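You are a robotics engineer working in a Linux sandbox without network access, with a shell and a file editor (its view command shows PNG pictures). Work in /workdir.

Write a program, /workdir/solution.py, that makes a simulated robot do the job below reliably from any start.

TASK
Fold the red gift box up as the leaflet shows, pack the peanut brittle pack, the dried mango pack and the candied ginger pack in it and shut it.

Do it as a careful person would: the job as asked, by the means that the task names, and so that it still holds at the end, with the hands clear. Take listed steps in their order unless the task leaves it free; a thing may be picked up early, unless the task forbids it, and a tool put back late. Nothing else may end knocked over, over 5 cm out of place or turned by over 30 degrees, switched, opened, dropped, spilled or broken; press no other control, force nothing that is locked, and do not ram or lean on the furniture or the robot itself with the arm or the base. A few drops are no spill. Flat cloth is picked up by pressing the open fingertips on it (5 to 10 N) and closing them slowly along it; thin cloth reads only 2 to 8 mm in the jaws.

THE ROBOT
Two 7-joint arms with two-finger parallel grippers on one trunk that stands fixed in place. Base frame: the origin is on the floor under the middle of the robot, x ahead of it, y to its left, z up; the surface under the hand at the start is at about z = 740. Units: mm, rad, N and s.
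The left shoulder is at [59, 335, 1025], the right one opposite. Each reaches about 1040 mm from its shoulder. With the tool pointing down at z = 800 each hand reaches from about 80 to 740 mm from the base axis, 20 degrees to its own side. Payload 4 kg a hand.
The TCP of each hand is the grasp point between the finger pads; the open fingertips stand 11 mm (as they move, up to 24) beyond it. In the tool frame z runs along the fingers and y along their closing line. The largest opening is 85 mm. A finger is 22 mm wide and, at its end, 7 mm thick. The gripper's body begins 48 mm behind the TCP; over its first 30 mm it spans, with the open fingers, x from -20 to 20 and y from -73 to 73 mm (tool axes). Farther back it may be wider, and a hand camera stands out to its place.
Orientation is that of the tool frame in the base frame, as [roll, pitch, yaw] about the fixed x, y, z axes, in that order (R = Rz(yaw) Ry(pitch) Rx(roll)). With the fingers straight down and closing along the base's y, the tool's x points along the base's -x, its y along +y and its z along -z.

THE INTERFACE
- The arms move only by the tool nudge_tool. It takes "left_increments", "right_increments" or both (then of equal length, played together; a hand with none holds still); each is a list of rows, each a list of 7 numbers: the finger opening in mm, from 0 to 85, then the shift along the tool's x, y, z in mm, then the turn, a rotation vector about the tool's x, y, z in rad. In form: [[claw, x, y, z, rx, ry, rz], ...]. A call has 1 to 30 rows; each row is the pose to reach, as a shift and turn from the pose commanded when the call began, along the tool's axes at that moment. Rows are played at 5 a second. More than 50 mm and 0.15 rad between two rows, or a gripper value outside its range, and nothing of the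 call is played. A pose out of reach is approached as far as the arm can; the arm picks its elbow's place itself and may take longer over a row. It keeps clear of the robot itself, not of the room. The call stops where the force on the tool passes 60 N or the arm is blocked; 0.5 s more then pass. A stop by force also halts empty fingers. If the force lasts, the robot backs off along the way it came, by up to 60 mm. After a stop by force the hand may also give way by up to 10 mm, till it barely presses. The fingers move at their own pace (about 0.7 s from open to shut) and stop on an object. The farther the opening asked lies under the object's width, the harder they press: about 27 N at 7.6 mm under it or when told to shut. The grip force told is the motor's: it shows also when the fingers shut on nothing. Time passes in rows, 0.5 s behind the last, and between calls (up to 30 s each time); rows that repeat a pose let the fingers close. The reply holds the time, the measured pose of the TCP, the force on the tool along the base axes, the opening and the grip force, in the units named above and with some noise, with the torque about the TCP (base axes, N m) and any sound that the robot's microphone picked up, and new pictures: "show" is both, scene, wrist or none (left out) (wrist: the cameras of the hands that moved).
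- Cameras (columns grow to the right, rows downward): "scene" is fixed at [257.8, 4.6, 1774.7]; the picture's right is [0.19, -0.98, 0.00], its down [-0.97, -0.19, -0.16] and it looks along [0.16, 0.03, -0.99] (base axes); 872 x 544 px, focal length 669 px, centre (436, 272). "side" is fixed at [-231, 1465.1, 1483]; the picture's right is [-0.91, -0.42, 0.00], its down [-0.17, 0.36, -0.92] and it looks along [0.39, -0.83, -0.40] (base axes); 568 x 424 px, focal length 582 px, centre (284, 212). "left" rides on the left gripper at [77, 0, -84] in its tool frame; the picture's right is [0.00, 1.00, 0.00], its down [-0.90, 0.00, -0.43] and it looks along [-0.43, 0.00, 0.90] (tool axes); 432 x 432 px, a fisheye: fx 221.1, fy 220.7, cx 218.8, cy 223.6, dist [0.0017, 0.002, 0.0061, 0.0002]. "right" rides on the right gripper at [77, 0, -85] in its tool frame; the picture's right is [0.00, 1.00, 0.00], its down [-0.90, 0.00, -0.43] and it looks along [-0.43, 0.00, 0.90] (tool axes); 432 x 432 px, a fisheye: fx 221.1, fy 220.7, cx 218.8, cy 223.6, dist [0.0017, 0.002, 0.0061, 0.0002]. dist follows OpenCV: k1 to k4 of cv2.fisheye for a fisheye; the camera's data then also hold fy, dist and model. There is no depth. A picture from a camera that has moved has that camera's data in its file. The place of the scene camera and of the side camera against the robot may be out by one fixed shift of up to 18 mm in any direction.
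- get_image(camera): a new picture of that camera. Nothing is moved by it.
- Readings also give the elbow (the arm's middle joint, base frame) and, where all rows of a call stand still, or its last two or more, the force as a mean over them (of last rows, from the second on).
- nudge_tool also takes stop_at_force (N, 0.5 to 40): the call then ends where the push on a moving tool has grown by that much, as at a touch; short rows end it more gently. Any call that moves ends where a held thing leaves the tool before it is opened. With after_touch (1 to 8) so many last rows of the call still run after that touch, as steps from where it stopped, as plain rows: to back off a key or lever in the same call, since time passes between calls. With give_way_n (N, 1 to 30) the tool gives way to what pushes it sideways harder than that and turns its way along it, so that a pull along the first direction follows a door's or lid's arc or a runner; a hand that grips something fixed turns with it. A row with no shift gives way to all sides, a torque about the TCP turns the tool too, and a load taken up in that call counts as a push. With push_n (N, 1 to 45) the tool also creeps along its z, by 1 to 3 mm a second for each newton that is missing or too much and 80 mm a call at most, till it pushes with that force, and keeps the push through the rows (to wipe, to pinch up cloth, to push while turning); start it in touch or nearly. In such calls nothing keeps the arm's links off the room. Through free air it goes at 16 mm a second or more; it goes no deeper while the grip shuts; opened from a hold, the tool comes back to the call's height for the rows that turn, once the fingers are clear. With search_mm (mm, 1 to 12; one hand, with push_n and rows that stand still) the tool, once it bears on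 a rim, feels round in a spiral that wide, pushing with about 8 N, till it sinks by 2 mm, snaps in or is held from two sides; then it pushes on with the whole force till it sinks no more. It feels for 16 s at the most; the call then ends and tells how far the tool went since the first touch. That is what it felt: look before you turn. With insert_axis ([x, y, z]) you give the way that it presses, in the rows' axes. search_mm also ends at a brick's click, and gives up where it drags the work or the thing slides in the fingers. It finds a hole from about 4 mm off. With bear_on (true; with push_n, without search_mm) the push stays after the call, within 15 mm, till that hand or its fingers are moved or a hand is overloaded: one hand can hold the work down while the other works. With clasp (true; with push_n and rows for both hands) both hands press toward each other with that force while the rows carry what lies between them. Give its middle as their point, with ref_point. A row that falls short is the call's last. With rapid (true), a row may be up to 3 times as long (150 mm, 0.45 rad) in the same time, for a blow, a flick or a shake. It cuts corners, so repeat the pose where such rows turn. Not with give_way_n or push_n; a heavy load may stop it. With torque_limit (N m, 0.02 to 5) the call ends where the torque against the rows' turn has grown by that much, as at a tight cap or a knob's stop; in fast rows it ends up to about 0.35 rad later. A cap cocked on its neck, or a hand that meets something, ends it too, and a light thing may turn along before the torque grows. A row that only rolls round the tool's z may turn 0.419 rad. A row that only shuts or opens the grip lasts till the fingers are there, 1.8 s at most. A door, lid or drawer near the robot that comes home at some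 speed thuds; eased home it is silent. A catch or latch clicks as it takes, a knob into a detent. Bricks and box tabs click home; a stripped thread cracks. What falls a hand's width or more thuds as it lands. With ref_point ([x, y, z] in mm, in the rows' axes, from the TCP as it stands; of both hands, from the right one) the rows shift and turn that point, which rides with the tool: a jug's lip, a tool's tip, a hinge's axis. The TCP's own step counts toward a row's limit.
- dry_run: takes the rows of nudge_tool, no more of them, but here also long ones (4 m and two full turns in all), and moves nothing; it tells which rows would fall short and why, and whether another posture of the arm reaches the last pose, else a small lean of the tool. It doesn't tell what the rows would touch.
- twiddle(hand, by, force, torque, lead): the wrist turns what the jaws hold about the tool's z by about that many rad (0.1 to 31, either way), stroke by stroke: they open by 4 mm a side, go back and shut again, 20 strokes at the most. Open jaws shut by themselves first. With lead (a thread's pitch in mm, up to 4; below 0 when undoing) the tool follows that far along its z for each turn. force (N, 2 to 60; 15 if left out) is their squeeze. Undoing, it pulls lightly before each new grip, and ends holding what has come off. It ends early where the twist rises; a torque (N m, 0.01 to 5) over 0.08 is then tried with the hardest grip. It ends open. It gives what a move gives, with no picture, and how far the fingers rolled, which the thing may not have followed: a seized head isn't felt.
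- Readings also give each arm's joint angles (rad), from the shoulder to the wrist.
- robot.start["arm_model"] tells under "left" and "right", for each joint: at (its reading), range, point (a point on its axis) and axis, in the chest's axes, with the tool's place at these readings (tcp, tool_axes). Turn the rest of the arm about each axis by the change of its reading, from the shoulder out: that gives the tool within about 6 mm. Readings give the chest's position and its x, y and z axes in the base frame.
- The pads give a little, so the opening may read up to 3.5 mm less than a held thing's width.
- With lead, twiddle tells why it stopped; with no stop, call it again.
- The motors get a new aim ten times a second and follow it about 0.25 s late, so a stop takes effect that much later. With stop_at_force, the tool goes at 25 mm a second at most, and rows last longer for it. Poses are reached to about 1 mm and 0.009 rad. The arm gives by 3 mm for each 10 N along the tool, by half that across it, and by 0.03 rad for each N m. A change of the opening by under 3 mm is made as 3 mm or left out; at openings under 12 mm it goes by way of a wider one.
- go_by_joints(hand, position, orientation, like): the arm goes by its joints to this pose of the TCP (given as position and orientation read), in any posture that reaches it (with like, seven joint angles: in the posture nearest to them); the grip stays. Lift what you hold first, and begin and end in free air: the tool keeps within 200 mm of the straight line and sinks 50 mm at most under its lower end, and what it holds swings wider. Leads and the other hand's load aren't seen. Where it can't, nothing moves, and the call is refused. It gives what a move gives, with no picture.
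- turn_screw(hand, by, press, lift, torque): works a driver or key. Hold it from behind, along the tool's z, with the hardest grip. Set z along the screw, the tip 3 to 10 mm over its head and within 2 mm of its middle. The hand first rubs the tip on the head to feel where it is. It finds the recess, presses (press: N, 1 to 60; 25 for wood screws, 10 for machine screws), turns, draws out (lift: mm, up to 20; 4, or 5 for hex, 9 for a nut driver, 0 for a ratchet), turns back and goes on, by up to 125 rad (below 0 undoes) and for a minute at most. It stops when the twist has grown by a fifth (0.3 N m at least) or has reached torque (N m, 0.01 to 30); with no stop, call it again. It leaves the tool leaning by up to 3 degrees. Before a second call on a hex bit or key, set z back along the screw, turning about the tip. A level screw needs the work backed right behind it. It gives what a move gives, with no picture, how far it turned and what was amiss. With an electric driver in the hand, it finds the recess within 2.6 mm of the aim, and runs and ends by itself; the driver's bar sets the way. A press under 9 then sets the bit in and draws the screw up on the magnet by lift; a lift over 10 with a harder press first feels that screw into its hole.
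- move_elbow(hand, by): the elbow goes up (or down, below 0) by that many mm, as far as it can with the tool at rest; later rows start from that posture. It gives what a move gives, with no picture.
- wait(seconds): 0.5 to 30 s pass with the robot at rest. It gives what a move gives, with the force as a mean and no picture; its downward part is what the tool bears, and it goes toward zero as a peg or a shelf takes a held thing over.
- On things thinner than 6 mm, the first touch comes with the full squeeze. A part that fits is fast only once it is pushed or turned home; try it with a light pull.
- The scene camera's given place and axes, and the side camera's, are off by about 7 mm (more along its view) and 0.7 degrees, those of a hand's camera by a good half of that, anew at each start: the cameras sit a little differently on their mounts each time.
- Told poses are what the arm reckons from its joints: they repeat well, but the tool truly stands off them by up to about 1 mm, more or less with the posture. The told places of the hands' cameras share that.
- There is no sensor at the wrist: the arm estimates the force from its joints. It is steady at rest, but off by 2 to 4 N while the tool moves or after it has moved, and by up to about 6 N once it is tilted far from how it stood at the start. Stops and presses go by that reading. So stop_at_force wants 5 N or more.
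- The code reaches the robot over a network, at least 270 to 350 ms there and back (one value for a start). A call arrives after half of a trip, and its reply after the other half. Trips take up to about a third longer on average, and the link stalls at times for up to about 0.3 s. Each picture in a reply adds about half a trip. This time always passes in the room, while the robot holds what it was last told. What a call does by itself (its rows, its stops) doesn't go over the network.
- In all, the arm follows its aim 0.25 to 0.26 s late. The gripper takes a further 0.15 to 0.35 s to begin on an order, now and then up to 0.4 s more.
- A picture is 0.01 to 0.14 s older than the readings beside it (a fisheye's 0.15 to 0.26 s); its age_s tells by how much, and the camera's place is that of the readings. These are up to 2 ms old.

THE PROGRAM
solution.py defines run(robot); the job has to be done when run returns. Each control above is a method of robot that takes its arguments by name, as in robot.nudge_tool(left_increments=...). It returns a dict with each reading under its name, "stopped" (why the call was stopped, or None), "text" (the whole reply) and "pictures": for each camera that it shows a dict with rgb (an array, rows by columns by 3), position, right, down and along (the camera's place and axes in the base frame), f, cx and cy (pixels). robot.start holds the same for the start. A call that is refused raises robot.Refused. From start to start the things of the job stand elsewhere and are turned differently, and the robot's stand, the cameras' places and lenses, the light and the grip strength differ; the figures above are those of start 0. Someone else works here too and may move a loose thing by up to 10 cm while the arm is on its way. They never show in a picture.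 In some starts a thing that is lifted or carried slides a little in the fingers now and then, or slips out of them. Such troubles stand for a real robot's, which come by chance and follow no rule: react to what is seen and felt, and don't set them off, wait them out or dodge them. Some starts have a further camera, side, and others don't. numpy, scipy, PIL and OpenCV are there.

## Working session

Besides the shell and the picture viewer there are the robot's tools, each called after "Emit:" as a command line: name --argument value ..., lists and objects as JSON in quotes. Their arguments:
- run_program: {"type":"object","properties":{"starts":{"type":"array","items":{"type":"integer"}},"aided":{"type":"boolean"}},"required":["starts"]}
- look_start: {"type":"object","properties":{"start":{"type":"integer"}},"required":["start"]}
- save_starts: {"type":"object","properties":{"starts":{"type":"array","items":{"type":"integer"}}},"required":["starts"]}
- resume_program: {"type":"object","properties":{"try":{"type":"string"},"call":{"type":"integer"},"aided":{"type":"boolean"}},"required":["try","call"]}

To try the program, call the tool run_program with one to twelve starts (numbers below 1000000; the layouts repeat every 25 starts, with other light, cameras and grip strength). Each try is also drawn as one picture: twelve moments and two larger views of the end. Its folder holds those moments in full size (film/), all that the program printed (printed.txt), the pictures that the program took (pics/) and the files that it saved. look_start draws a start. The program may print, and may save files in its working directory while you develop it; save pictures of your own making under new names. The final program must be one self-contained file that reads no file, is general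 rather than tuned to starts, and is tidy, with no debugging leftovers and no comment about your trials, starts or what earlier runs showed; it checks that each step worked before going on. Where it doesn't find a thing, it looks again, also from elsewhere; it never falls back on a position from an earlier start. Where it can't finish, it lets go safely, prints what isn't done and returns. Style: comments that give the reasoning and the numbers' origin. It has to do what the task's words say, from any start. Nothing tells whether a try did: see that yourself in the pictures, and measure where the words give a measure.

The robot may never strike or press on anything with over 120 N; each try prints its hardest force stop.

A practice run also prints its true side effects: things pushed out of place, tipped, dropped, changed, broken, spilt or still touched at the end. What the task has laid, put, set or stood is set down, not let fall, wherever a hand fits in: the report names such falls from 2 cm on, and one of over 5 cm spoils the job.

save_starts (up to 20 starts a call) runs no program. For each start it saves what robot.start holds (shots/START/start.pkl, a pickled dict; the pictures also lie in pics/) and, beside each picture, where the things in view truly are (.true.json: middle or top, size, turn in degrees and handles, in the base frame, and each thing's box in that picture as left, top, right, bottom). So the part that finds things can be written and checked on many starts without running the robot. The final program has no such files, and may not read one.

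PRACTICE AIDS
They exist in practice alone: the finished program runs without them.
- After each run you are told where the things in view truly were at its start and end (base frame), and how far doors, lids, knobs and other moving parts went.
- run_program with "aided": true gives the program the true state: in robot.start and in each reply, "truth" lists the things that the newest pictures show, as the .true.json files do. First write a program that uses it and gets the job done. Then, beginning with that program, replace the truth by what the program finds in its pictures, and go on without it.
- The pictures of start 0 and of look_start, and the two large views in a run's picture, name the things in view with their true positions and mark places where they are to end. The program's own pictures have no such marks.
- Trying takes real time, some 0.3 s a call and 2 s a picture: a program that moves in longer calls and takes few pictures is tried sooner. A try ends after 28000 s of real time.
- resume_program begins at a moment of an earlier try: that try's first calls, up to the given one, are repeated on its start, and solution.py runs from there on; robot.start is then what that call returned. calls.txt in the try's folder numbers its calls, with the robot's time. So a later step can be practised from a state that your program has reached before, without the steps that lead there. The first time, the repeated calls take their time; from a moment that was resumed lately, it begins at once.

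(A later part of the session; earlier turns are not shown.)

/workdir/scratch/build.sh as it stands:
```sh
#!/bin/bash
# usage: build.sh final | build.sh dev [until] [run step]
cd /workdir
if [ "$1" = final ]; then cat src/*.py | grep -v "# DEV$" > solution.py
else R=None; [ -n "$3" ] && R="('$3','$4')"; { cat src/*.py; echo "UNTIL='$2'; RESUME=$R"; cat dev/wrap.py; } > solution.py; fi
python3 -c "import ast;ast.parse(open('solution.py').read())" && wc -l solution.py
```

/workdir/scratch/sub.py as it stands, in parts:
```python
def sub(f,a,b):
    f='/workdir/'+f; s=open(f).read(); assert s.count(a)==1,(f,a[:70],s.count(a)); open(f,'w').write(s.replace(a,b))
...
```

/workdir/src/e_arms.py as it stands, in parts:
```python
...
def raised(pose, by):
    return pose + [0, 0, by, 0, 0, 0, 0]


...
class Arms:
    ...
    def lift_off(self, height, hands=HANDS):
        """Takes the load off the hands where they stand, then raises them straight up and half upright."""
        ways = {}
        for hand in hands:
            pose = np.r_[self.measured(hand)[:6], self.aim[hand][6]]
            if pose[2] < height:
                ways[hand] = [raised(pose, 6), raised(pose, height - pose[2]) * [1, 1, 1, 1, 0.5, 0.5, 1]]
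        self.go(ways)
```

```bash
cd /workdir; cat src/h_pack.py src/i_lid.py
```

```text
class Packing(Folding):
    """Sets the packs side by side into the open box, with the right hand."""
    CARRY = 56                    # a carried pack's underside: just over the walls, so that it cannot fall far
    DEPTH = 14                    # how far down a pack's sides the fingertips go
    GRIP = 39                     # 3 under the pack's width holds it well and does not crush it

    def views_over(self, hand, spot):
        """Two views from 110 mm apart, which tell how high a pack lies."""
        views = []
        for side in (55, -55):
            self.arms.move(hand, [np.array([spot[0] - 77, spot[1] + side, 930, 0, 0, 0, 60])] * 2)
            views.append(self.arms.view(hand))
        return views

    def left_away(self):
        away = np.array([self.box.pose[0] - 80, self.box.pose[1] + 290, 930, 0, 0, 0, 60])
        if np.abs(self.arms.aim['left'] - away).max() > 5:
            self.arms.move('left', [away])

    def lies_well(self, pack):
        """Whether a pack lies flat and square in the box, clear of where the flap comes down."""
        x, y, z = self.box.from_room(pack.top)
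        return z < 32 and abs(wrap(pack.yaw - self.box.pose[2] - 90, 180)) < 10 and abs(x) < 70 and abs(y + 4) < 13

    def take_stock(self):
        """Returns the x of the packs that are in place, and the others with the views that show them."""
        arms, middle = self.arms, self.box.to_room((0, 0, 0))
        board = middle + [0, -470, 0] if self.board is None else self.board
        arms.lift_off(TABLE + 105)
        arms.move('right', [np.array([board[0] - 77, board[1] + 55, 930, 0, 0, 0, 60])])
        views = self.views_over('left', middle)
        self.look(views=views)
        inside = [pack for pack in find_packs(views) if np.abs(self.box.from_room(pack.top)[:2]).max() < 115]
        placed = sorted(self.box.from_room(pack.top)[0] for pack in inside if self.lies_well(pack))
        loose = [(pack, views) for pack in inside if not self.lies_well(pack)]
        if loose:                                     # it takes up room that another pack would need
            return placed, loose
        # A pack that has slipped lies somewhere between the board and the box.
        for spot in (board, (board + middle) / 2, board + [-60, -110, 0], board + [50, 0, 0]):
            if len(placed + loose) >= 3:
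                break
            self.left_away()
            views = self.views_over('right', spot)
            loose += [(pack, views) for pack in find_packs(views)
                      if (np.linalg.norm(pack.top - board) < 200 or self.table.clearance(pack.top) > 0)
                      and all(np.linalg.norm(pack.top - other.top) > 17 for other in inside + [p for p, _ in loose])]
        return placed, sorted(loose, key=lambda found: -found[0].score)[:3 - len(placed)]

    def make_place(self, placed):
        """The x for the next pack. The wings come down at 80 to 88 from the middle, so the packs should lie
        within 55 of it. The jaws need 18 beside a pack as they open; so the box is filled from one side,
        and the gap that the jaws have left is closed by a push."""
        if len(placed) == 2 and placed[1] - placed[0] > 106:
            return np.mean(placed)
        side = 1 if sum(placed) >= 0 else -1
        if placed:
            last, wanted = min(side * x for x in placed), (46, 9)[len(placed) - 1]
            if last < wanted - 5:
                def finger(x, z):                     # at the height of a pack's top its back is 14 from its middle
                    return self.at((side * (x - 14), -4, z), 90 * self.box.mirror, (side * 6, 0))

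                behind = max(last - Pack.WIDTH / 2 - 6, -60)
                self.arms.move('left', [finger(behind, 110), finger(behind, 34), finger(behind, 34)])
                self.arms.move('left', [finger(behind, 10)], stop_at_force=10)
                end = finger(wanted - Pack.WIDTH / 2, 10)
                self.arms.move('left', [end, end, finger(wanted - 30, 12), finger(wanted - 30, 110)], step=12)
        return side * (46, -14, -53)[len(placed)]

    def grip_pose(self, top, heading, lean, opening, roll=0):
        """The pose that holds a pack by its long sides. The hand leans along the pack; roll tips the pack
        itself about its length, toward the box frame's x."""
        axes = turn(self.box.axes[:, 0] @ [[0, 1, 0], [-1, 0, 0], [0, 0, 0]], roll)
        return tip_pose(top - axes @ [0, 0, self.DEPTH], heading, along(heading) * lean + self.box.axes[:2, 0] * roll, opening)

    def choose_grip(self, pack, x):
        """Headings at the pack and in the box, and the lean, with which the arm reaches both."""
        def merit(grip):
            start, end, lean = grip
            wrists = [top + 320 * np.r_[along(heading) * sin(lean), cos(lean)] + [0, 0, rise]
                      for top, heading in ((pack.top, start), (self.box.to_room((x, 0, 23)), end)) for rise in (0, 60)]
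            return min(spare_reach('right', np.array(wrists)).min(), 35) - abs(lean) / 3 - abs(end - start) / 90

        def headings(yaw):                            # the right wrist rolls from -140 to 210
            return [h for h in wrap(yaw, 180) + np.array([-180, 0, 180]) if -125 < h < 150]

        return max(((start, end, lean) for start in headings(pack.yaw) for end in headings(self.box.pose[2] + 90)
                    for lean in (0, 12, -12, 22, -22)), key=merit)

    def holds_pack(self):
        return self.GRIP + 0.5 < self.arms.reply['right_opening'] < Pack.WIDTH + 2.5

    def pick(self, pack, views, heading, lean):
        """Takes a last look from right above, then grips the pack. Returns it as it was seen then."""
        arms = self.arms
        above = self.grip_pose(pack.top + [0, 0, 70], heading, lean, 56)
        arms.move('right', [raised(above, 60), above, above])
        seen = pack.fitted([*views, arms.view('right')])
        if seen.score < 0.6 or np.linalg.norm(seen.top - pack.top) > 14:
            raise Upset('the pack is not where it was seen')
        heading += wrap(seen.yaw - heading, 180)
        arms.move('right', [self.grip_pose(seen.top + [0, 0, 25], heading, lean, 56)] * 2, step=25)
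        arms.move('right', [self.grip_pose(seen.top, heading, lean, 56)], stop_at_force=10)
        arms.move('right', [self.grip_pose(seen.top, heading, lean, self.GRIP)] * 5)
        if not self.holds_pack():
            raise Upset('the pack is not in the fingers')
        return seen, heading

    def carry(self, pack, start, x, end, lean):
        """Straight to the box, over the flap and the wings, which are lower than the walls, and down into it."""
        arms, height, yaw = self.arms, self.CARRY + Pack.HEIGHT, self.box.pose[2]
        # Next to a side the hand leans inward, or its knuckle would meet the wall.
        roll = -np.sign(x) * np.clip(abs(x) - 41, 0, 12)
        first = np.r_[pack.top[:2], max(TABLE + height, pack.top[2] + 25)]
        last = self.box.to_room((x, -4, height + abs(roll) / 3))
        way = [self.grip_pose(first + (last - first) * part, start + (end - start) * part, lean, self.GRIP, roll * part ** 2)
               for part in np.linspace(0, 1, 9)]
        arms.move('right', way[:1], step=15, carrying=True)
        arms.move('right', way[1:] + way[-1:], step=40, carrying=True)
        if not self.holds_pack():
            raise Upset('the pack has slipped out')
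        # The pack may have slid in the fingers on the way, and the box may have been moved.
        views = [arms.view(hand) for hand in HANDS]
        seen = Pack(last, end, [roll * np.sign(self.box.axes[:2, 0] @ along(end - 90)), 0]).fitted(views[1:])
        slid = np.clip((seen.top - last)[:2] @ along(end), -25, 25) * (seen.score > 0.55)
        dbg('slid %.2f' % seen.score, seen.top - last, seen.tilt)  # DEV
        self.look(views=views)
        end += self.box.pose[2] - yaw

        def over(z):
            return self.grip_pose(self.box.to_room((x, -4, z)) - np.r_[slid * along(end), 0], end, lean, self.GRIP, roll)

        arms.move('right', [over(last[2] - TABLE)], carrying=True)
        try:
            arms.move('right', [over(2 * SKIN + Pack.HEIGHT + 21 * sin(abs(roll)) + 1)], carrying=True, stop_at_force=8)
        except Upset as upset:                        # it has touched down early, or slipped
            print(f'setting a pack down: {upset}')
        pose = arms.aim['right']
        let_go = np.r_[pose[:6], 47]
        out = let_go - np.r_[attitude(pose[3], pose[4:6])[:, 2] * 65, 0, 0, 0, 0]
        arms.move('right', [let_go] * 5 + [out], step=15)

    def pack(self):
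        for _ in range(10):
            try:
                placed, loose = self.take_stock()
                dbg('placed', np.array(placed), [(self.box.from_room(p.top).round(), round(p.score, 2)) for p, _ in loose])  # DEV
                if len(placed) >= 3:
                    print('placed', np.array(placed))  # DEV
                    return
                if not loose:
                    raise Upset('no pack was found')
                # A pack that lies on top of another goes first. Else they are taken as the task names them:
                # the peanut brittle lies farthest from the ginger, which has the palest wrapper.
                palest = max((pack for pack, _ in loose), key=lambda pack: pack.paleness)
                pack, views = max(loose, key=lambda found: (found[0].top[2] > TABLE + 38,
                                                            np.linalg.norm(found[0].top - palest.top)))
                x = self.make_place(placed)
                self.left_away()
                start, end, lean = self.choose_grip(pack, x)
                pack, start = self.pick(pack, views, start, lean)
                self.carry(pack, start, x, end, lean)
            except Upset as upset:
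                print(f'packing: {upset}')
                self.put_down()
        raise Failed('packing')

    def put_down(self):
        """After an upset: whatever the right hand holds is lowered till it touches, and let go."""
        arms = self.arms
        pose = np.r_[arms.measured('right')[:6], arms.aim['right'][6]]
        if pose[6] == self.GRIP:
            if self.holds_pack():
                try:
                    arms.move('right', [raised(pose, TABLE + 26 - pose[2])], carrying=True, stop_at_force=8)
                except Upset:
                    pass
            arms.move('right', [np.r_[arms.aim['right'][:6], 52]] * 4)


class Job(Packing):
    """The lid, and the whole job."""

    def raise_back_wall(self, _):
        """Pushed from behind, the lid would bend at its own crease first and its wings would meet the
        ears. So the back wall's crease is broken beforehand, by pulling the lid up taut by its flap."""
        arms, hand = self.arms, self.back

        def grip(wall, lean, opening=0, up=14, pull=0):
            return self.at((0, *(on_lid(wall, 0, 137.9 + pull) + up * along(90 - lean))), 0, (0, lean), opening)

        rest = self.box.angles['back wall'] + 0.74 * self.box.angles['lid']     # as seen from the lower crease
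        lean = np.clip(rest + self.box.angles['flap'] - 90, -40, 10)
        self.hold(self.front, (0, -15), [grip(rest, lean, 40, 120), grip(rest, lean, 40, 70)], height=23, force=12)
        arms.move(hand, [grip(rest, lean, 40), *[grip(rest, lean)] * 5], step=25)
        if arms.reply[hand + '_opening'] < 1.5:
            raise Upset('the flap is not in the fingers')
        arms.move(hand, [grip(wall, -5, pull=2) for wall in np.linspace(rest, 88, 15)], step=25)
        self.peek('lifted', hand)  # DEV
        arms.wait(5)
        arms.move(hand, [grip(wall, -5) for wall in np.linspace(84, 15, 12)]
                  + [grip(15, -5, opening) for opening in (8, 8, 15, 15, 30, 30, 60, 60)] + [grip(15, -5, 60, 80)], step=25)

    def shut_lid(self, attempt):
        """The back finger pushes the lid over. The front finger first keeps the box from sliding, then guides
        the flap in behind the inner wall."""
        arms = self.arms

        def pusher(y, z, lean=45):                    # side on, so that its knuckles stay off the table
            return self.at((0, y, z), 90, (0, -lean))

        def lift(wall):                               # the fingers' side, 12 above their tips, under the lid's end
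            return pusher(*(on_lid(wall, 0, 138, SKIN) + 12 * along(-55) - 11 * along(35)), 35)

        def push(wall, lid, radius, lean=45):         # the fingers are 22 wide, and the arm gives by about 5
            return pusher(*on_lid(wall, lid, radius, SKIN + 11 * abs(sin(wall + lid + lean)) - 5 * (lid > 20)), lean)

        def tucker(y, z):                             # (y, z) of the fingertip's corner
            return self.at((0, y - 2.5, z), 0, (0, 45), 0, (0, -1), TIP)

        sprung = self.box.angles['lid'] > 30
        arms.go({self.back: [pusher(-270, 190, 10), pusher(-200 if sprung else -292, 100, 22)],
                 self.front: [self.at((0, 120, 170), 0, (0, 30)), tucker(105, 80)]})
        self.check_unmoved()
        arms.move(self.front, [tucker(88, 42), tucker(76.5, 42)], step=20)
        if sprung:
            # It has been shut and has sprung open. The lid's crease is soft now, so the back wall itself is pushed.
            way = [pusher(-180, 30), pusher(-140, 16, 50)]
            way += [pusher(*on_lid(wall, 0, -12, SKIN + 11 * abs(sin(wall + 50)) - 3), 50) for wall in (40, 55, 70, 80, 90)]
            way += [pusher(-81, 50), push(90, 45, 8), push(90, 55, 20), push(90, 60, 40)]
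        else:
            way = [pusher(-290, 12, 28)] + [lift(wall) for wall in (8, 16, 24, 32, 40, 48)]
            way += [push(54, 8, 118, 40), push(62, 12, 100), push(76, 16, 80), push(87, 22, 65), push(89, 35, 58), push(89, 48, 55)]
        arms.move(self.back, way + [push(90, 58, 55), push(90, 64, 55, 40)], step=18)
        self.peek('lid 66')  # DEV
        # Sliding up the flap as it pushes, the finger's friction holds the lid up while the flap bends.
        arms.move(self.front, [tucker(100, 46), tucker(100, 84), tucker(70, 83), tucker(58, 85)], step=10)
        self.peek('tucked')  # DEV
        # The fingertip then stays just over the wall top and overhangs it, and the flap slides down past it.
        arms.go({self.back: [push(90, lid, 55, 40) for lid in (66, 68, 70, 72, 75, 78, 80, 82, 82)],
                 self.front: [tucker(*spot) for spot in ((58, 81), (58, 76), (58, 71), (58.5, 66), (59, 62), (60, 62),
                                                         (61, 62), (62, 62), (62, 62))]})
        self.peek('lowered')  # DEV
        arms.move(self.front, [tucker(72, 63), tucker(92, 63), tucker(92, 42), tucker(76.5, 42)], step=10)
        self.peek('entered')  # DEV
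        arms.move(self.back, [push(90, lid, radius, 35) for lid, radius in
                              ((86, 55), (88, 55), (87, 70), (87, 95), (90, 95), (93, 95), (95, 95), (95, 95))], step=10)
        self.peek('home')  # DEV
        arms.wait(5)
        arms.go({self.back: [push(90, lid, 95, 35) for lid in (92, 90, 88, 85, 82, 78, 72, 60)],
                 self.front: [tucker(76.5, 42)] * 5 + [tucker(85, 42), tucker(100, 50)]})

    def close_box(self):
        def angle(name):
            return self.box.angles[name]

        def shut():
            if angle('back wall') + angle('lid') < 165:
                return False
            self.stand_back(70, 190)                  # only from low down does a gap show over the walls
            self.look({'back wall': 89, 'lid': 90}, {'back wall': 87, 'lid': 84})
            return angle('back wall') + angle('lid') > 174

        self.step('raising the back wall', self.raise_back_wall, lambda: angle('back wall') + angle('lid') > 9,
                  {'back wall': 17, 'lid': 0, 'flap': 38}, {'back wall': 0, 'lid': 0, 'flap': 65})
        self.fold_flap()                              # the pull has bent it straight
        self.box.angles.update({f'{end} back ear': 88 for end in ENDS.values()})
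        self.step('shutting the lid', self.shut_lid, shut, {'back wall': 88, 'lid': 90, 'flap': 90},
                  {'back wall': 84, 'lid': 72, 'flap': 90}, {'back wall': 78, 'lid': 55, 'flap': 65},
                  {'back wall': 52, 'lid': 50, 'flap': 60}, height=280)

    def steps(self):
        return (self.survey, self.fold_sides, self.fold_ears, self.fold_front_wall, self.fold_wings, self.fold_flap,
                self.pack, self.close_box)


def run(robot):
    job = Job(robot)
    todo = list(job.steps())
    try:
        while todo:
            todo[0]()
            todo.pop(0)
    except (Failed, Upset, robot.Refused) as reason:
        print(f'Stopped at {reason}. Not done:', ', '.join(step.__name__.replace('_', ' ') for step in todo))
        job.put_down()
        job.arms.lift_off(TABLE + 200)
```

```bash
cd /workdir; cat dev/wrap.py; cat scratch/mock.py; cat scratch/last.sh
```

```text
# ================= dev wrapper =================
import builtins, os, pickle, time, traceback
np.set_printoptions(precision=1, suppress=True, linewidth=170)
def print(*a,**k):
    a=[re.sub('; the commanded.*|np.float64|array','',str(q)) for q in a]
    with open('log.txt','a') as f: builtins.print(*a,file=f,**k)
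def dbg(*a):
    with open('dbg.txt','a') as f: builtins.print(*a,file=f)
SHORT={'far':'F','near':'N','side':'s','front':'f','back':'b','ear':'e','wall':'w','lid':'L','wing':'wg','flap':'fl','top':'t','inner':'i'}
def short(n): return ''.join(SHORT.get(w,w) for w in n.split())
class Spy:
    def __init__(s,robot):
        s.r=robot; s.start=robot.start; s.Refused=robot.Refused; s.n=0; s.fresh={}; s.pics=[]; s.looks=[]; s.elbow=(0,''); s.clock=robot.start['clock']
    def __getattr__(s,name):
        f=getattr(s.r,name)
        def g(**k):
            r=f(**k); s.n+=1; s.clock=r.get('clock',s.clock)
            if r.get('pictures'):
                for t in r.get('truth',[]) or []: s.fresh[t['name'].replace('red gift box ','')]=t
                for c,p in r['pictures'].items(): s.pics.append(dict(n=s.n,cam=c,pic={**p,'rgb':cv2.imencode('.png',p['rgb'])[1]},truth=r.get('truth')))
            extra=[l for l in r['text'].split('\n') if l.startswith('heard') or 'out of reach' in l or 'leant' in l]
            who=[q.name for q in traceback.extract_stack() if q.name not in ('g','go','move','act','<lambda>')][-1]
            if 'left_elbow' in r: s.elbow=max(s.elbow,(r['left_elbow'][1],who))
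            if extra: print('  TEXT c%d'%s.n,who,re.sub('approached as far as the arm can: row \\d+ |\\(1 is at the shoulder\\)','',' | '.join(extra))[:110])
            if r.get('stopped'): print('  STOP c%d'%s.n,who,r['stopped'][15:75])
            return r
        return g
def true_state(job):
    T=job.arms.robot.fresh; m=job.box.mirror; ang={}
    for k,t in T.items():
        if 'now' in t:
            n=k.replace('lid wing','wing').replace('lid flap','flap').replace('left','far' if m>0 else 'near').replace('right','near' if m>0 else 'far')
            ang[n]=t['now']
    pts=[]
    for n,p in (('left side',(91.5*m,0)),('right side',(-91.5*m,0)),('front wall',(0,74.1)),('back wall',(0,-74.1))):
        if n in T and 'pivot' in T[n]: pts.append((p,job.box.from_room(T[n]['pivot'])[:2]))
    e=None
    if len(pts)>=3:
        A=np.array([p[0] for p in pts],float); Bq=np.array([p[1] for p in pts],float); a=A-A.mean(0); q=Bq-Bq.mean(0)
        e=np.r_[Bq.mean(0)-A.mean(0),np.degrees(np.arctan2((a[:,0]*q[:,1]-a[:,1]*q[:,0]).sum(),(a*q).sum()))]
    elif 'red gift box' in T: e=job.box.from_room(T['red gift box']['centre'])[:2]
    return e,ang
_look=Workplace.look
def look(s,*o,**k):
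    spy=s.arms.robot; V=k.get('views')
    if not V: spy.fresh={}; V=[s.arms.view(h) for h in HANDS]
    before=s.box.copy(); spy.looks.append(dict(n=spy.n,pose=before.pose,mirror=before.mirror,angles=before.angles,outcomes=o))
    try: moved=_look(s,*o,views=V)
    except Upset: print('  LOOK FAILED c%d'%spy.n); raise
    e,ang=true_state(s); said=s.__dict__.setdefault('said',{}); out=[]
    for n in CREASES:
        a=s.box.angles[n]; t=ang.get(n)
        if abs(a-said.get(n,(0,0))[0])>6 or (t is not None and abs(t-said.get(n,(0,0))[1])>4):
            said[n]=(a,a if t is None else t); out.append('%s=%.0f'%(short(n),a)+('' if t is None else '/%.0f'%t))
    c=s.box.cost(V); line=' c%d t%.0f cost%.2f mv%.0f'%(spy.n,spy.clock,c,moved)+('' if e is None else ' e'+','.join('%.1f'%v for v in e))+' '+' '.join(out)
    dbg(line)
    if o or c>0.12 or moved>5 or (e is not None and np.abs(e).max()>2.5): print(line)
    return moved
Workplace.look=look
def peek(s,tag,hand=None):
    spy=s.arms.robot; spy.fresh={}
    for h in HANDS: spy.get_image(camera=h)
    e,ang=true_state(s); said=s.__dict__.setdefault('peeked',{}); out=[]
    for n,t in ang.items():
        if abs(t-said.get(n,0))>1.5: said[n]=t; out.append('%s=%.0f'%(short(n),t))
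    print('  .',tag,'c%d'%spy.n,'e',e,'tilt',spy.fresh.get('red gift box',{}).get('tilt'),*[('F',(s.arms.force(h)@s.box.axes).round().astype(int).tolist(),s.lag(h).round().astype(int).tolist()) for h in ([hand] if hand else (s.front,s.back))],' '.join(out))
Workplace.peek=peek
def checkpoint(job,name):
    spy=job.arms.robot
    st={k:v for k,v in job.__dict__.items() if k not in ('arms','box','table')}
    pickle.dump(dict(n=spy.n,st=st,box=job.box and (job.box.pose,job.box.mirror,job.box.angles),table=job.table and job.table.__dict__,aim=job.arms.aim,mounts=job.arms.mounts),open('ck_%s.pkl'%name,'wb'))
    with open('cks.txt','a') as f: builtins.print(name,spy.n,'t%.0f'%spy.clock,file=f)
_slide=Workplace.slide
def slide(s,change): print(' slide',s.box.pose,change,'slack %.0f'%s.slack(s.box.pose[None,:2],s.box.pose[2])[0]); _slide(s,change)
Workplace.slide=slide
def run(robot):
    spy=Spy(robot); job=Job(spy); steps=job.steps(); names=[f.__name__ for f in steps]; k=0
    if RESUME:
        no=re.search(r'start(\d+)',os.getcwd()).group(1)
        d=pickle.load(open('/workdir/runs/%s_start%s/ck_%s.pkl'%(RESUME[0],no,RESUME[1]),'rb')); k=names.index(RESUME[1])
        job.__dict__.update(d['st']); job.box=Box(*d['box'][0],d['box'][1],d['box'][2]); job.table=TableMap.__new__(TableMap); job.table.__dict__.update(d['table'])
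        job.arms.aim,job.arms.mounts,spy.n=d['aim'],d['mounts'],d['n']
        job.table.__dict__.setdefault('left_end',790)
    try:
        if 'experiment' in globals(): k=names.index(experiment(job))
        for f in steps[k:]:
            checkpoint(job,f.__name__)
            if f.__name__==UNTIL: break
            f()
            if f.__name__=='survey': print('box',job.box.pose,job.box.mirror,'board',job.board,'e',true_state(job)[0],'slack %.0f'%job.slack(job.box.pose[None,:2],job.box.pose[2])[0])
        else: print('DONE')
    except Exception as ex:
        print('FAILED',repr(ex)[:200]) if isinstance(ex,(Failed,Upset)) else print(traceback.format_exc()[-700:])
    print('end c%d t%.0f'%(spy.n,spy.clock),'elbow',spy.elbow,'end',job.table and job.table.left_end)
    pickle.dump(dict(pics=spy.pics,mounts=job.arms.mounts,looks=getattr(spy,'looks',[])),open('data.pkl','wb'))
"""kinematic stand-in: catches Python errors and row-limit violations"""
import sys,os,pickle,numpy as np
os.makedirs('/tmp/mock_start2',exist_ok=True); os.chdir('/tmp/mock_start2')
for f in ('log.txt','dbg.txt'):
    if os.path.exists(f): os.remove(f)
G={}; exec(compile(open('/workdir/solution.py').read().replace("RESUME=(","RESUME=None and ("),'solution.py','exec'),G); Rot=G['Rotation']
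S=int(sys.argv[1]) if len(sys.argv)>1 else 2
D=pickle.load(open(f'/workdir/runs/031_start{S}/data.pkl','rb')); pics=[d for d in D if d['cam']!='scene']
class R:
    class Refused(Exception): pass
    def __init__(s):
        s.p={'left':np.array([480,250,1020.]),'right':np.array([520,-140,1020.])}; s.R={h:G['attitude'](180,(0,0)) for h in s.p}; s.w={h:85 for h in s.p}; s.t=0; s.k=0; s.start=s.reply(); s.worst={}
    def reply(s,**k):
        r=dict(stopped=None,text='heard: click, click',clock=s.t,**k)
        for h in s.p: r.update({h+'_position':s.p[h].tolist(),h+'_orientation':Rot.from_matrix(s.R[h]).as_euler('xyz').tolist(),h+'_opening':42 if s.w[h]==39 else max(s.w[h],3),h+'_contact_force':[0,0,0],h+'_grasp_force':10})
        return r
    def nudge_tool(s,**k):
        n=[len(k[h+'_increments']) for h in s.p if h+'_increments' in k]; assert len(set(n))==1 and 1<=n[0]<=30,n
        for h in s.p:
            last=np.zeros(7); rows=k.get(h+'_increments')
            if not rows: continue
            for r in map(np.array,rows):
                assert 0<=r[0]<=85 and np.linalg.norm(r[1:4]-last[1:4])<=50 and (Rot.from_rotvec(last[4:]).inv()*Rot.from_rotvec(r[4:])).magnitude()<=0.15,(r,last); last=r
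                w=s.p[h]+s.R[h]@r[1:4]-309*(s.R[h]@Rot.from_rotvec(r[4:]).as_matrix())[:,2]; sp=G['spare_reach'](h,w)
                if sp<0:
                    f=sys._getframe(); st=[]
                    while f: st.append(f.f_code.co_name); f=f.f_back
                    key=(h,[x for x in st if x not in('nudge_tool','g','go','move')][0]); s.worst[key]=min(s.worst.get(key,0),round(sp))
            s.p[h]=s.p[h]+s.R[h]@last[1:4]; s.R[h]=s.R[h]@Rot.from_rotvec(last[4:]).as_matrix(); s.w[h]=last[0]
        s.t+=n[0]/5+0.9; return s.reply()
    def go_by_joints(s,hand,position,orientation,like): s.p[hand]=np.array(position); s.R[hand]=Rot.from_euler('xyz',orientation).as_matrix(); s.t+=6; return s.reply()
    def wait(s,seconds): s.t+=seconds; return s.reply()
    def get_image(s,camera): s.k+=1; s.t+=0.5; return s.reply(pictures={camera:pics[min(s.k-1,8)]['pic']})
def look(s,*o,views=None):
    if o: s.box.angles.update(o[0])
    return 0
G['_look']=look; G['Workplace'].lag=lambda s,h:np.array([0,0,9.])
if '_slide' not in G: G['Workplace'].look=look
W=G['Packing']; real=G['find_packs']; state=dict(done=0,k=0); over=W.views_over; carry=W.carry
def views_over(s,h,spot): state['job']=s; state['h']=h; return over(s,h,spot)
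def carry2(s,*a): carry(s,*a); state['done']+=1
def find(views):
    if 'job' not in state: return real(views)
    j=state['job']; P=G['Pack']; T=[t for t in pics[8]['truth'] if 'pack' in t['name']]
    out=[P(j.box.to_room((x,-4,23)),j.box.pose[2]+90) for x in ([],[46],[46,-14],[49,7,-53])[state['done']]] if state['h']=='left' else [P(np.add(t['centre'],[0,0,10]),t['yaw']) for t in T[state['done']:]]
    for p in out: p.score=0.9
    G['Pack'].fitted=lambda s,v:(setattr(s,'score',0.9),s)[1]
    return out
W.views_over=views_over; W.carry=carry2; G['find_packs']=find
r=R(); G['run'](r)
if os.path.exists('log.txt'): print(''.join(l for l in open('log.txt') if not l.startswith((' c','slid','  TEXT','  .'))))
print('t',r.t,r.worst)
#!/bin/bash
n=$(ls /workdir/runs | tail -1 | cut -d_ -f1); for d in /workdir/runs/${n}_*; do echo "# $d"; grep -v -E "${2:-^$}" $d/log.txt | cut -c1-170 | awk '/out of reach/{if(++k>3)next}1' | head -${1:-40}; done
```

```bash
cd /workdir; scratch/build.sh dev; sed -i 's/key=(h,\[x for x in st if x not in(.nudge_tool.,.g.,.go.,.move.)\]\[0\])/key=(h,*[x for x in st if x not in("nudge_tool","g","go","move","step","act")][:3],tuple((w\/100).round().astype(int).tolist()))/' scratch/mock.py; python3 scratch/mock.py 2 | cut -c1-1500
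```

```text
1340 solution.py
box [337.  224.1   3.8] -1 board [ 363.8 -155.8  769.4] e None slack -104
 slide [337.  224.1   3.8] [ 48.   30.  -19.2] slack -104
placed [-53.   7.  49.]
DONE
end c377 t683 elbow (0, '') end 785.0

t 682.5999999999999 {('right', 'lift_off', 'stand_back', 'fold_on_lid', (4, 3, 11)): -27, ('right', 'lift_off', 'stand_back', 'fold_on_lid', (4, 4, 12)): -52, ('right', 'stand_back', 'fold_on_lid', 'fold_wings', (4, 3, 12)): -40, ('right', 'lift_off', 'stand_back', 'fold_on_lid', (5, 3, 11)): -44, ('right', 'lift_off', 'stand_back', 'fold_on_lid', (5, 3, 12)): -69, ('right', 'lift_off', 'stand_back', 'fold_on_lid', (4, 3, 12)): -22}
```

```bash
cd /workdir; PYTHONPATH=scratch python3 - <<'E'
from sub import *
sub('src/e_arms.py','''        """Takes the load off the hands where they stand, then raises them straight up and half upright."""''','''        """Takes the load off the hands where they stand, then raises them straight up."""''')
sub('src/e_arms.py','''                ways[hand] = [raised(pose, 6), raised(pose, height - pose[2]) * [1, 1, 1, 1, 0.5, 0.5, 1]]
''','''                ways[hand] = [raised(pose, 6), raised(pose, height - pose[2])]
                if hand == 'left' and pose[5] > 0:    # leant toward the room's wall, it rights itself on the way
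                    ways[hand][-1][5] /= 2
''')
E
cat scratch/sub.py; scratch/build.sh dev; for s in 2 20 13; do python3 scratch/mock.py $s | cut -c1-900; done
```

```text
def sub(f,a,b):
    f='/workdir/'+f; s=open(f).read(); assert s.count(a)==1,(f,a[:70],s.count(a)); open(f,'w').write(s.replace(a,b))
def between(f,a,b,new):
    f='/workdir/'+f; s=open(f).read(); i=s.index(a); j=s.index(b,i) if b else len(s); open(f,'w').write(s[:i]+new+s[j:])
1342 solution.py
box [337.  224.1   3.8] -1 board [ 363.8 -155.8  769.4] e None slack -104
 slide [337.  224.1   3.8] [ 48.   30.  -19.2] slack -104
placed [-53.   7.  49.]
DONE
end c377 t683 elbow (0, '') end 785.0

t 682.7999999999998 {}
box [345.2 205.2  -9.3] 1 board [ 323.3 -219.3  769.6] e None slack -36
 slide [345.2 205.2  -9.3] [48.   0.   0.3] slack -36
placed [-53.   7.  49.]
DONE
end c379 t689 elbow (0, '') end 689.0

t 688.5999999999998 {}
box [431.   93.4   8.3] -1 board [ 555.8 -401.8  769.7] e None slack -45
 slide [431.   93.4   8.3] [ 40. -10. -17.] slack -45
placed [-53.   7.  49.]
DONE
end c377 t674 elbow (0, '') end 593.0

t 674.2 {}
```

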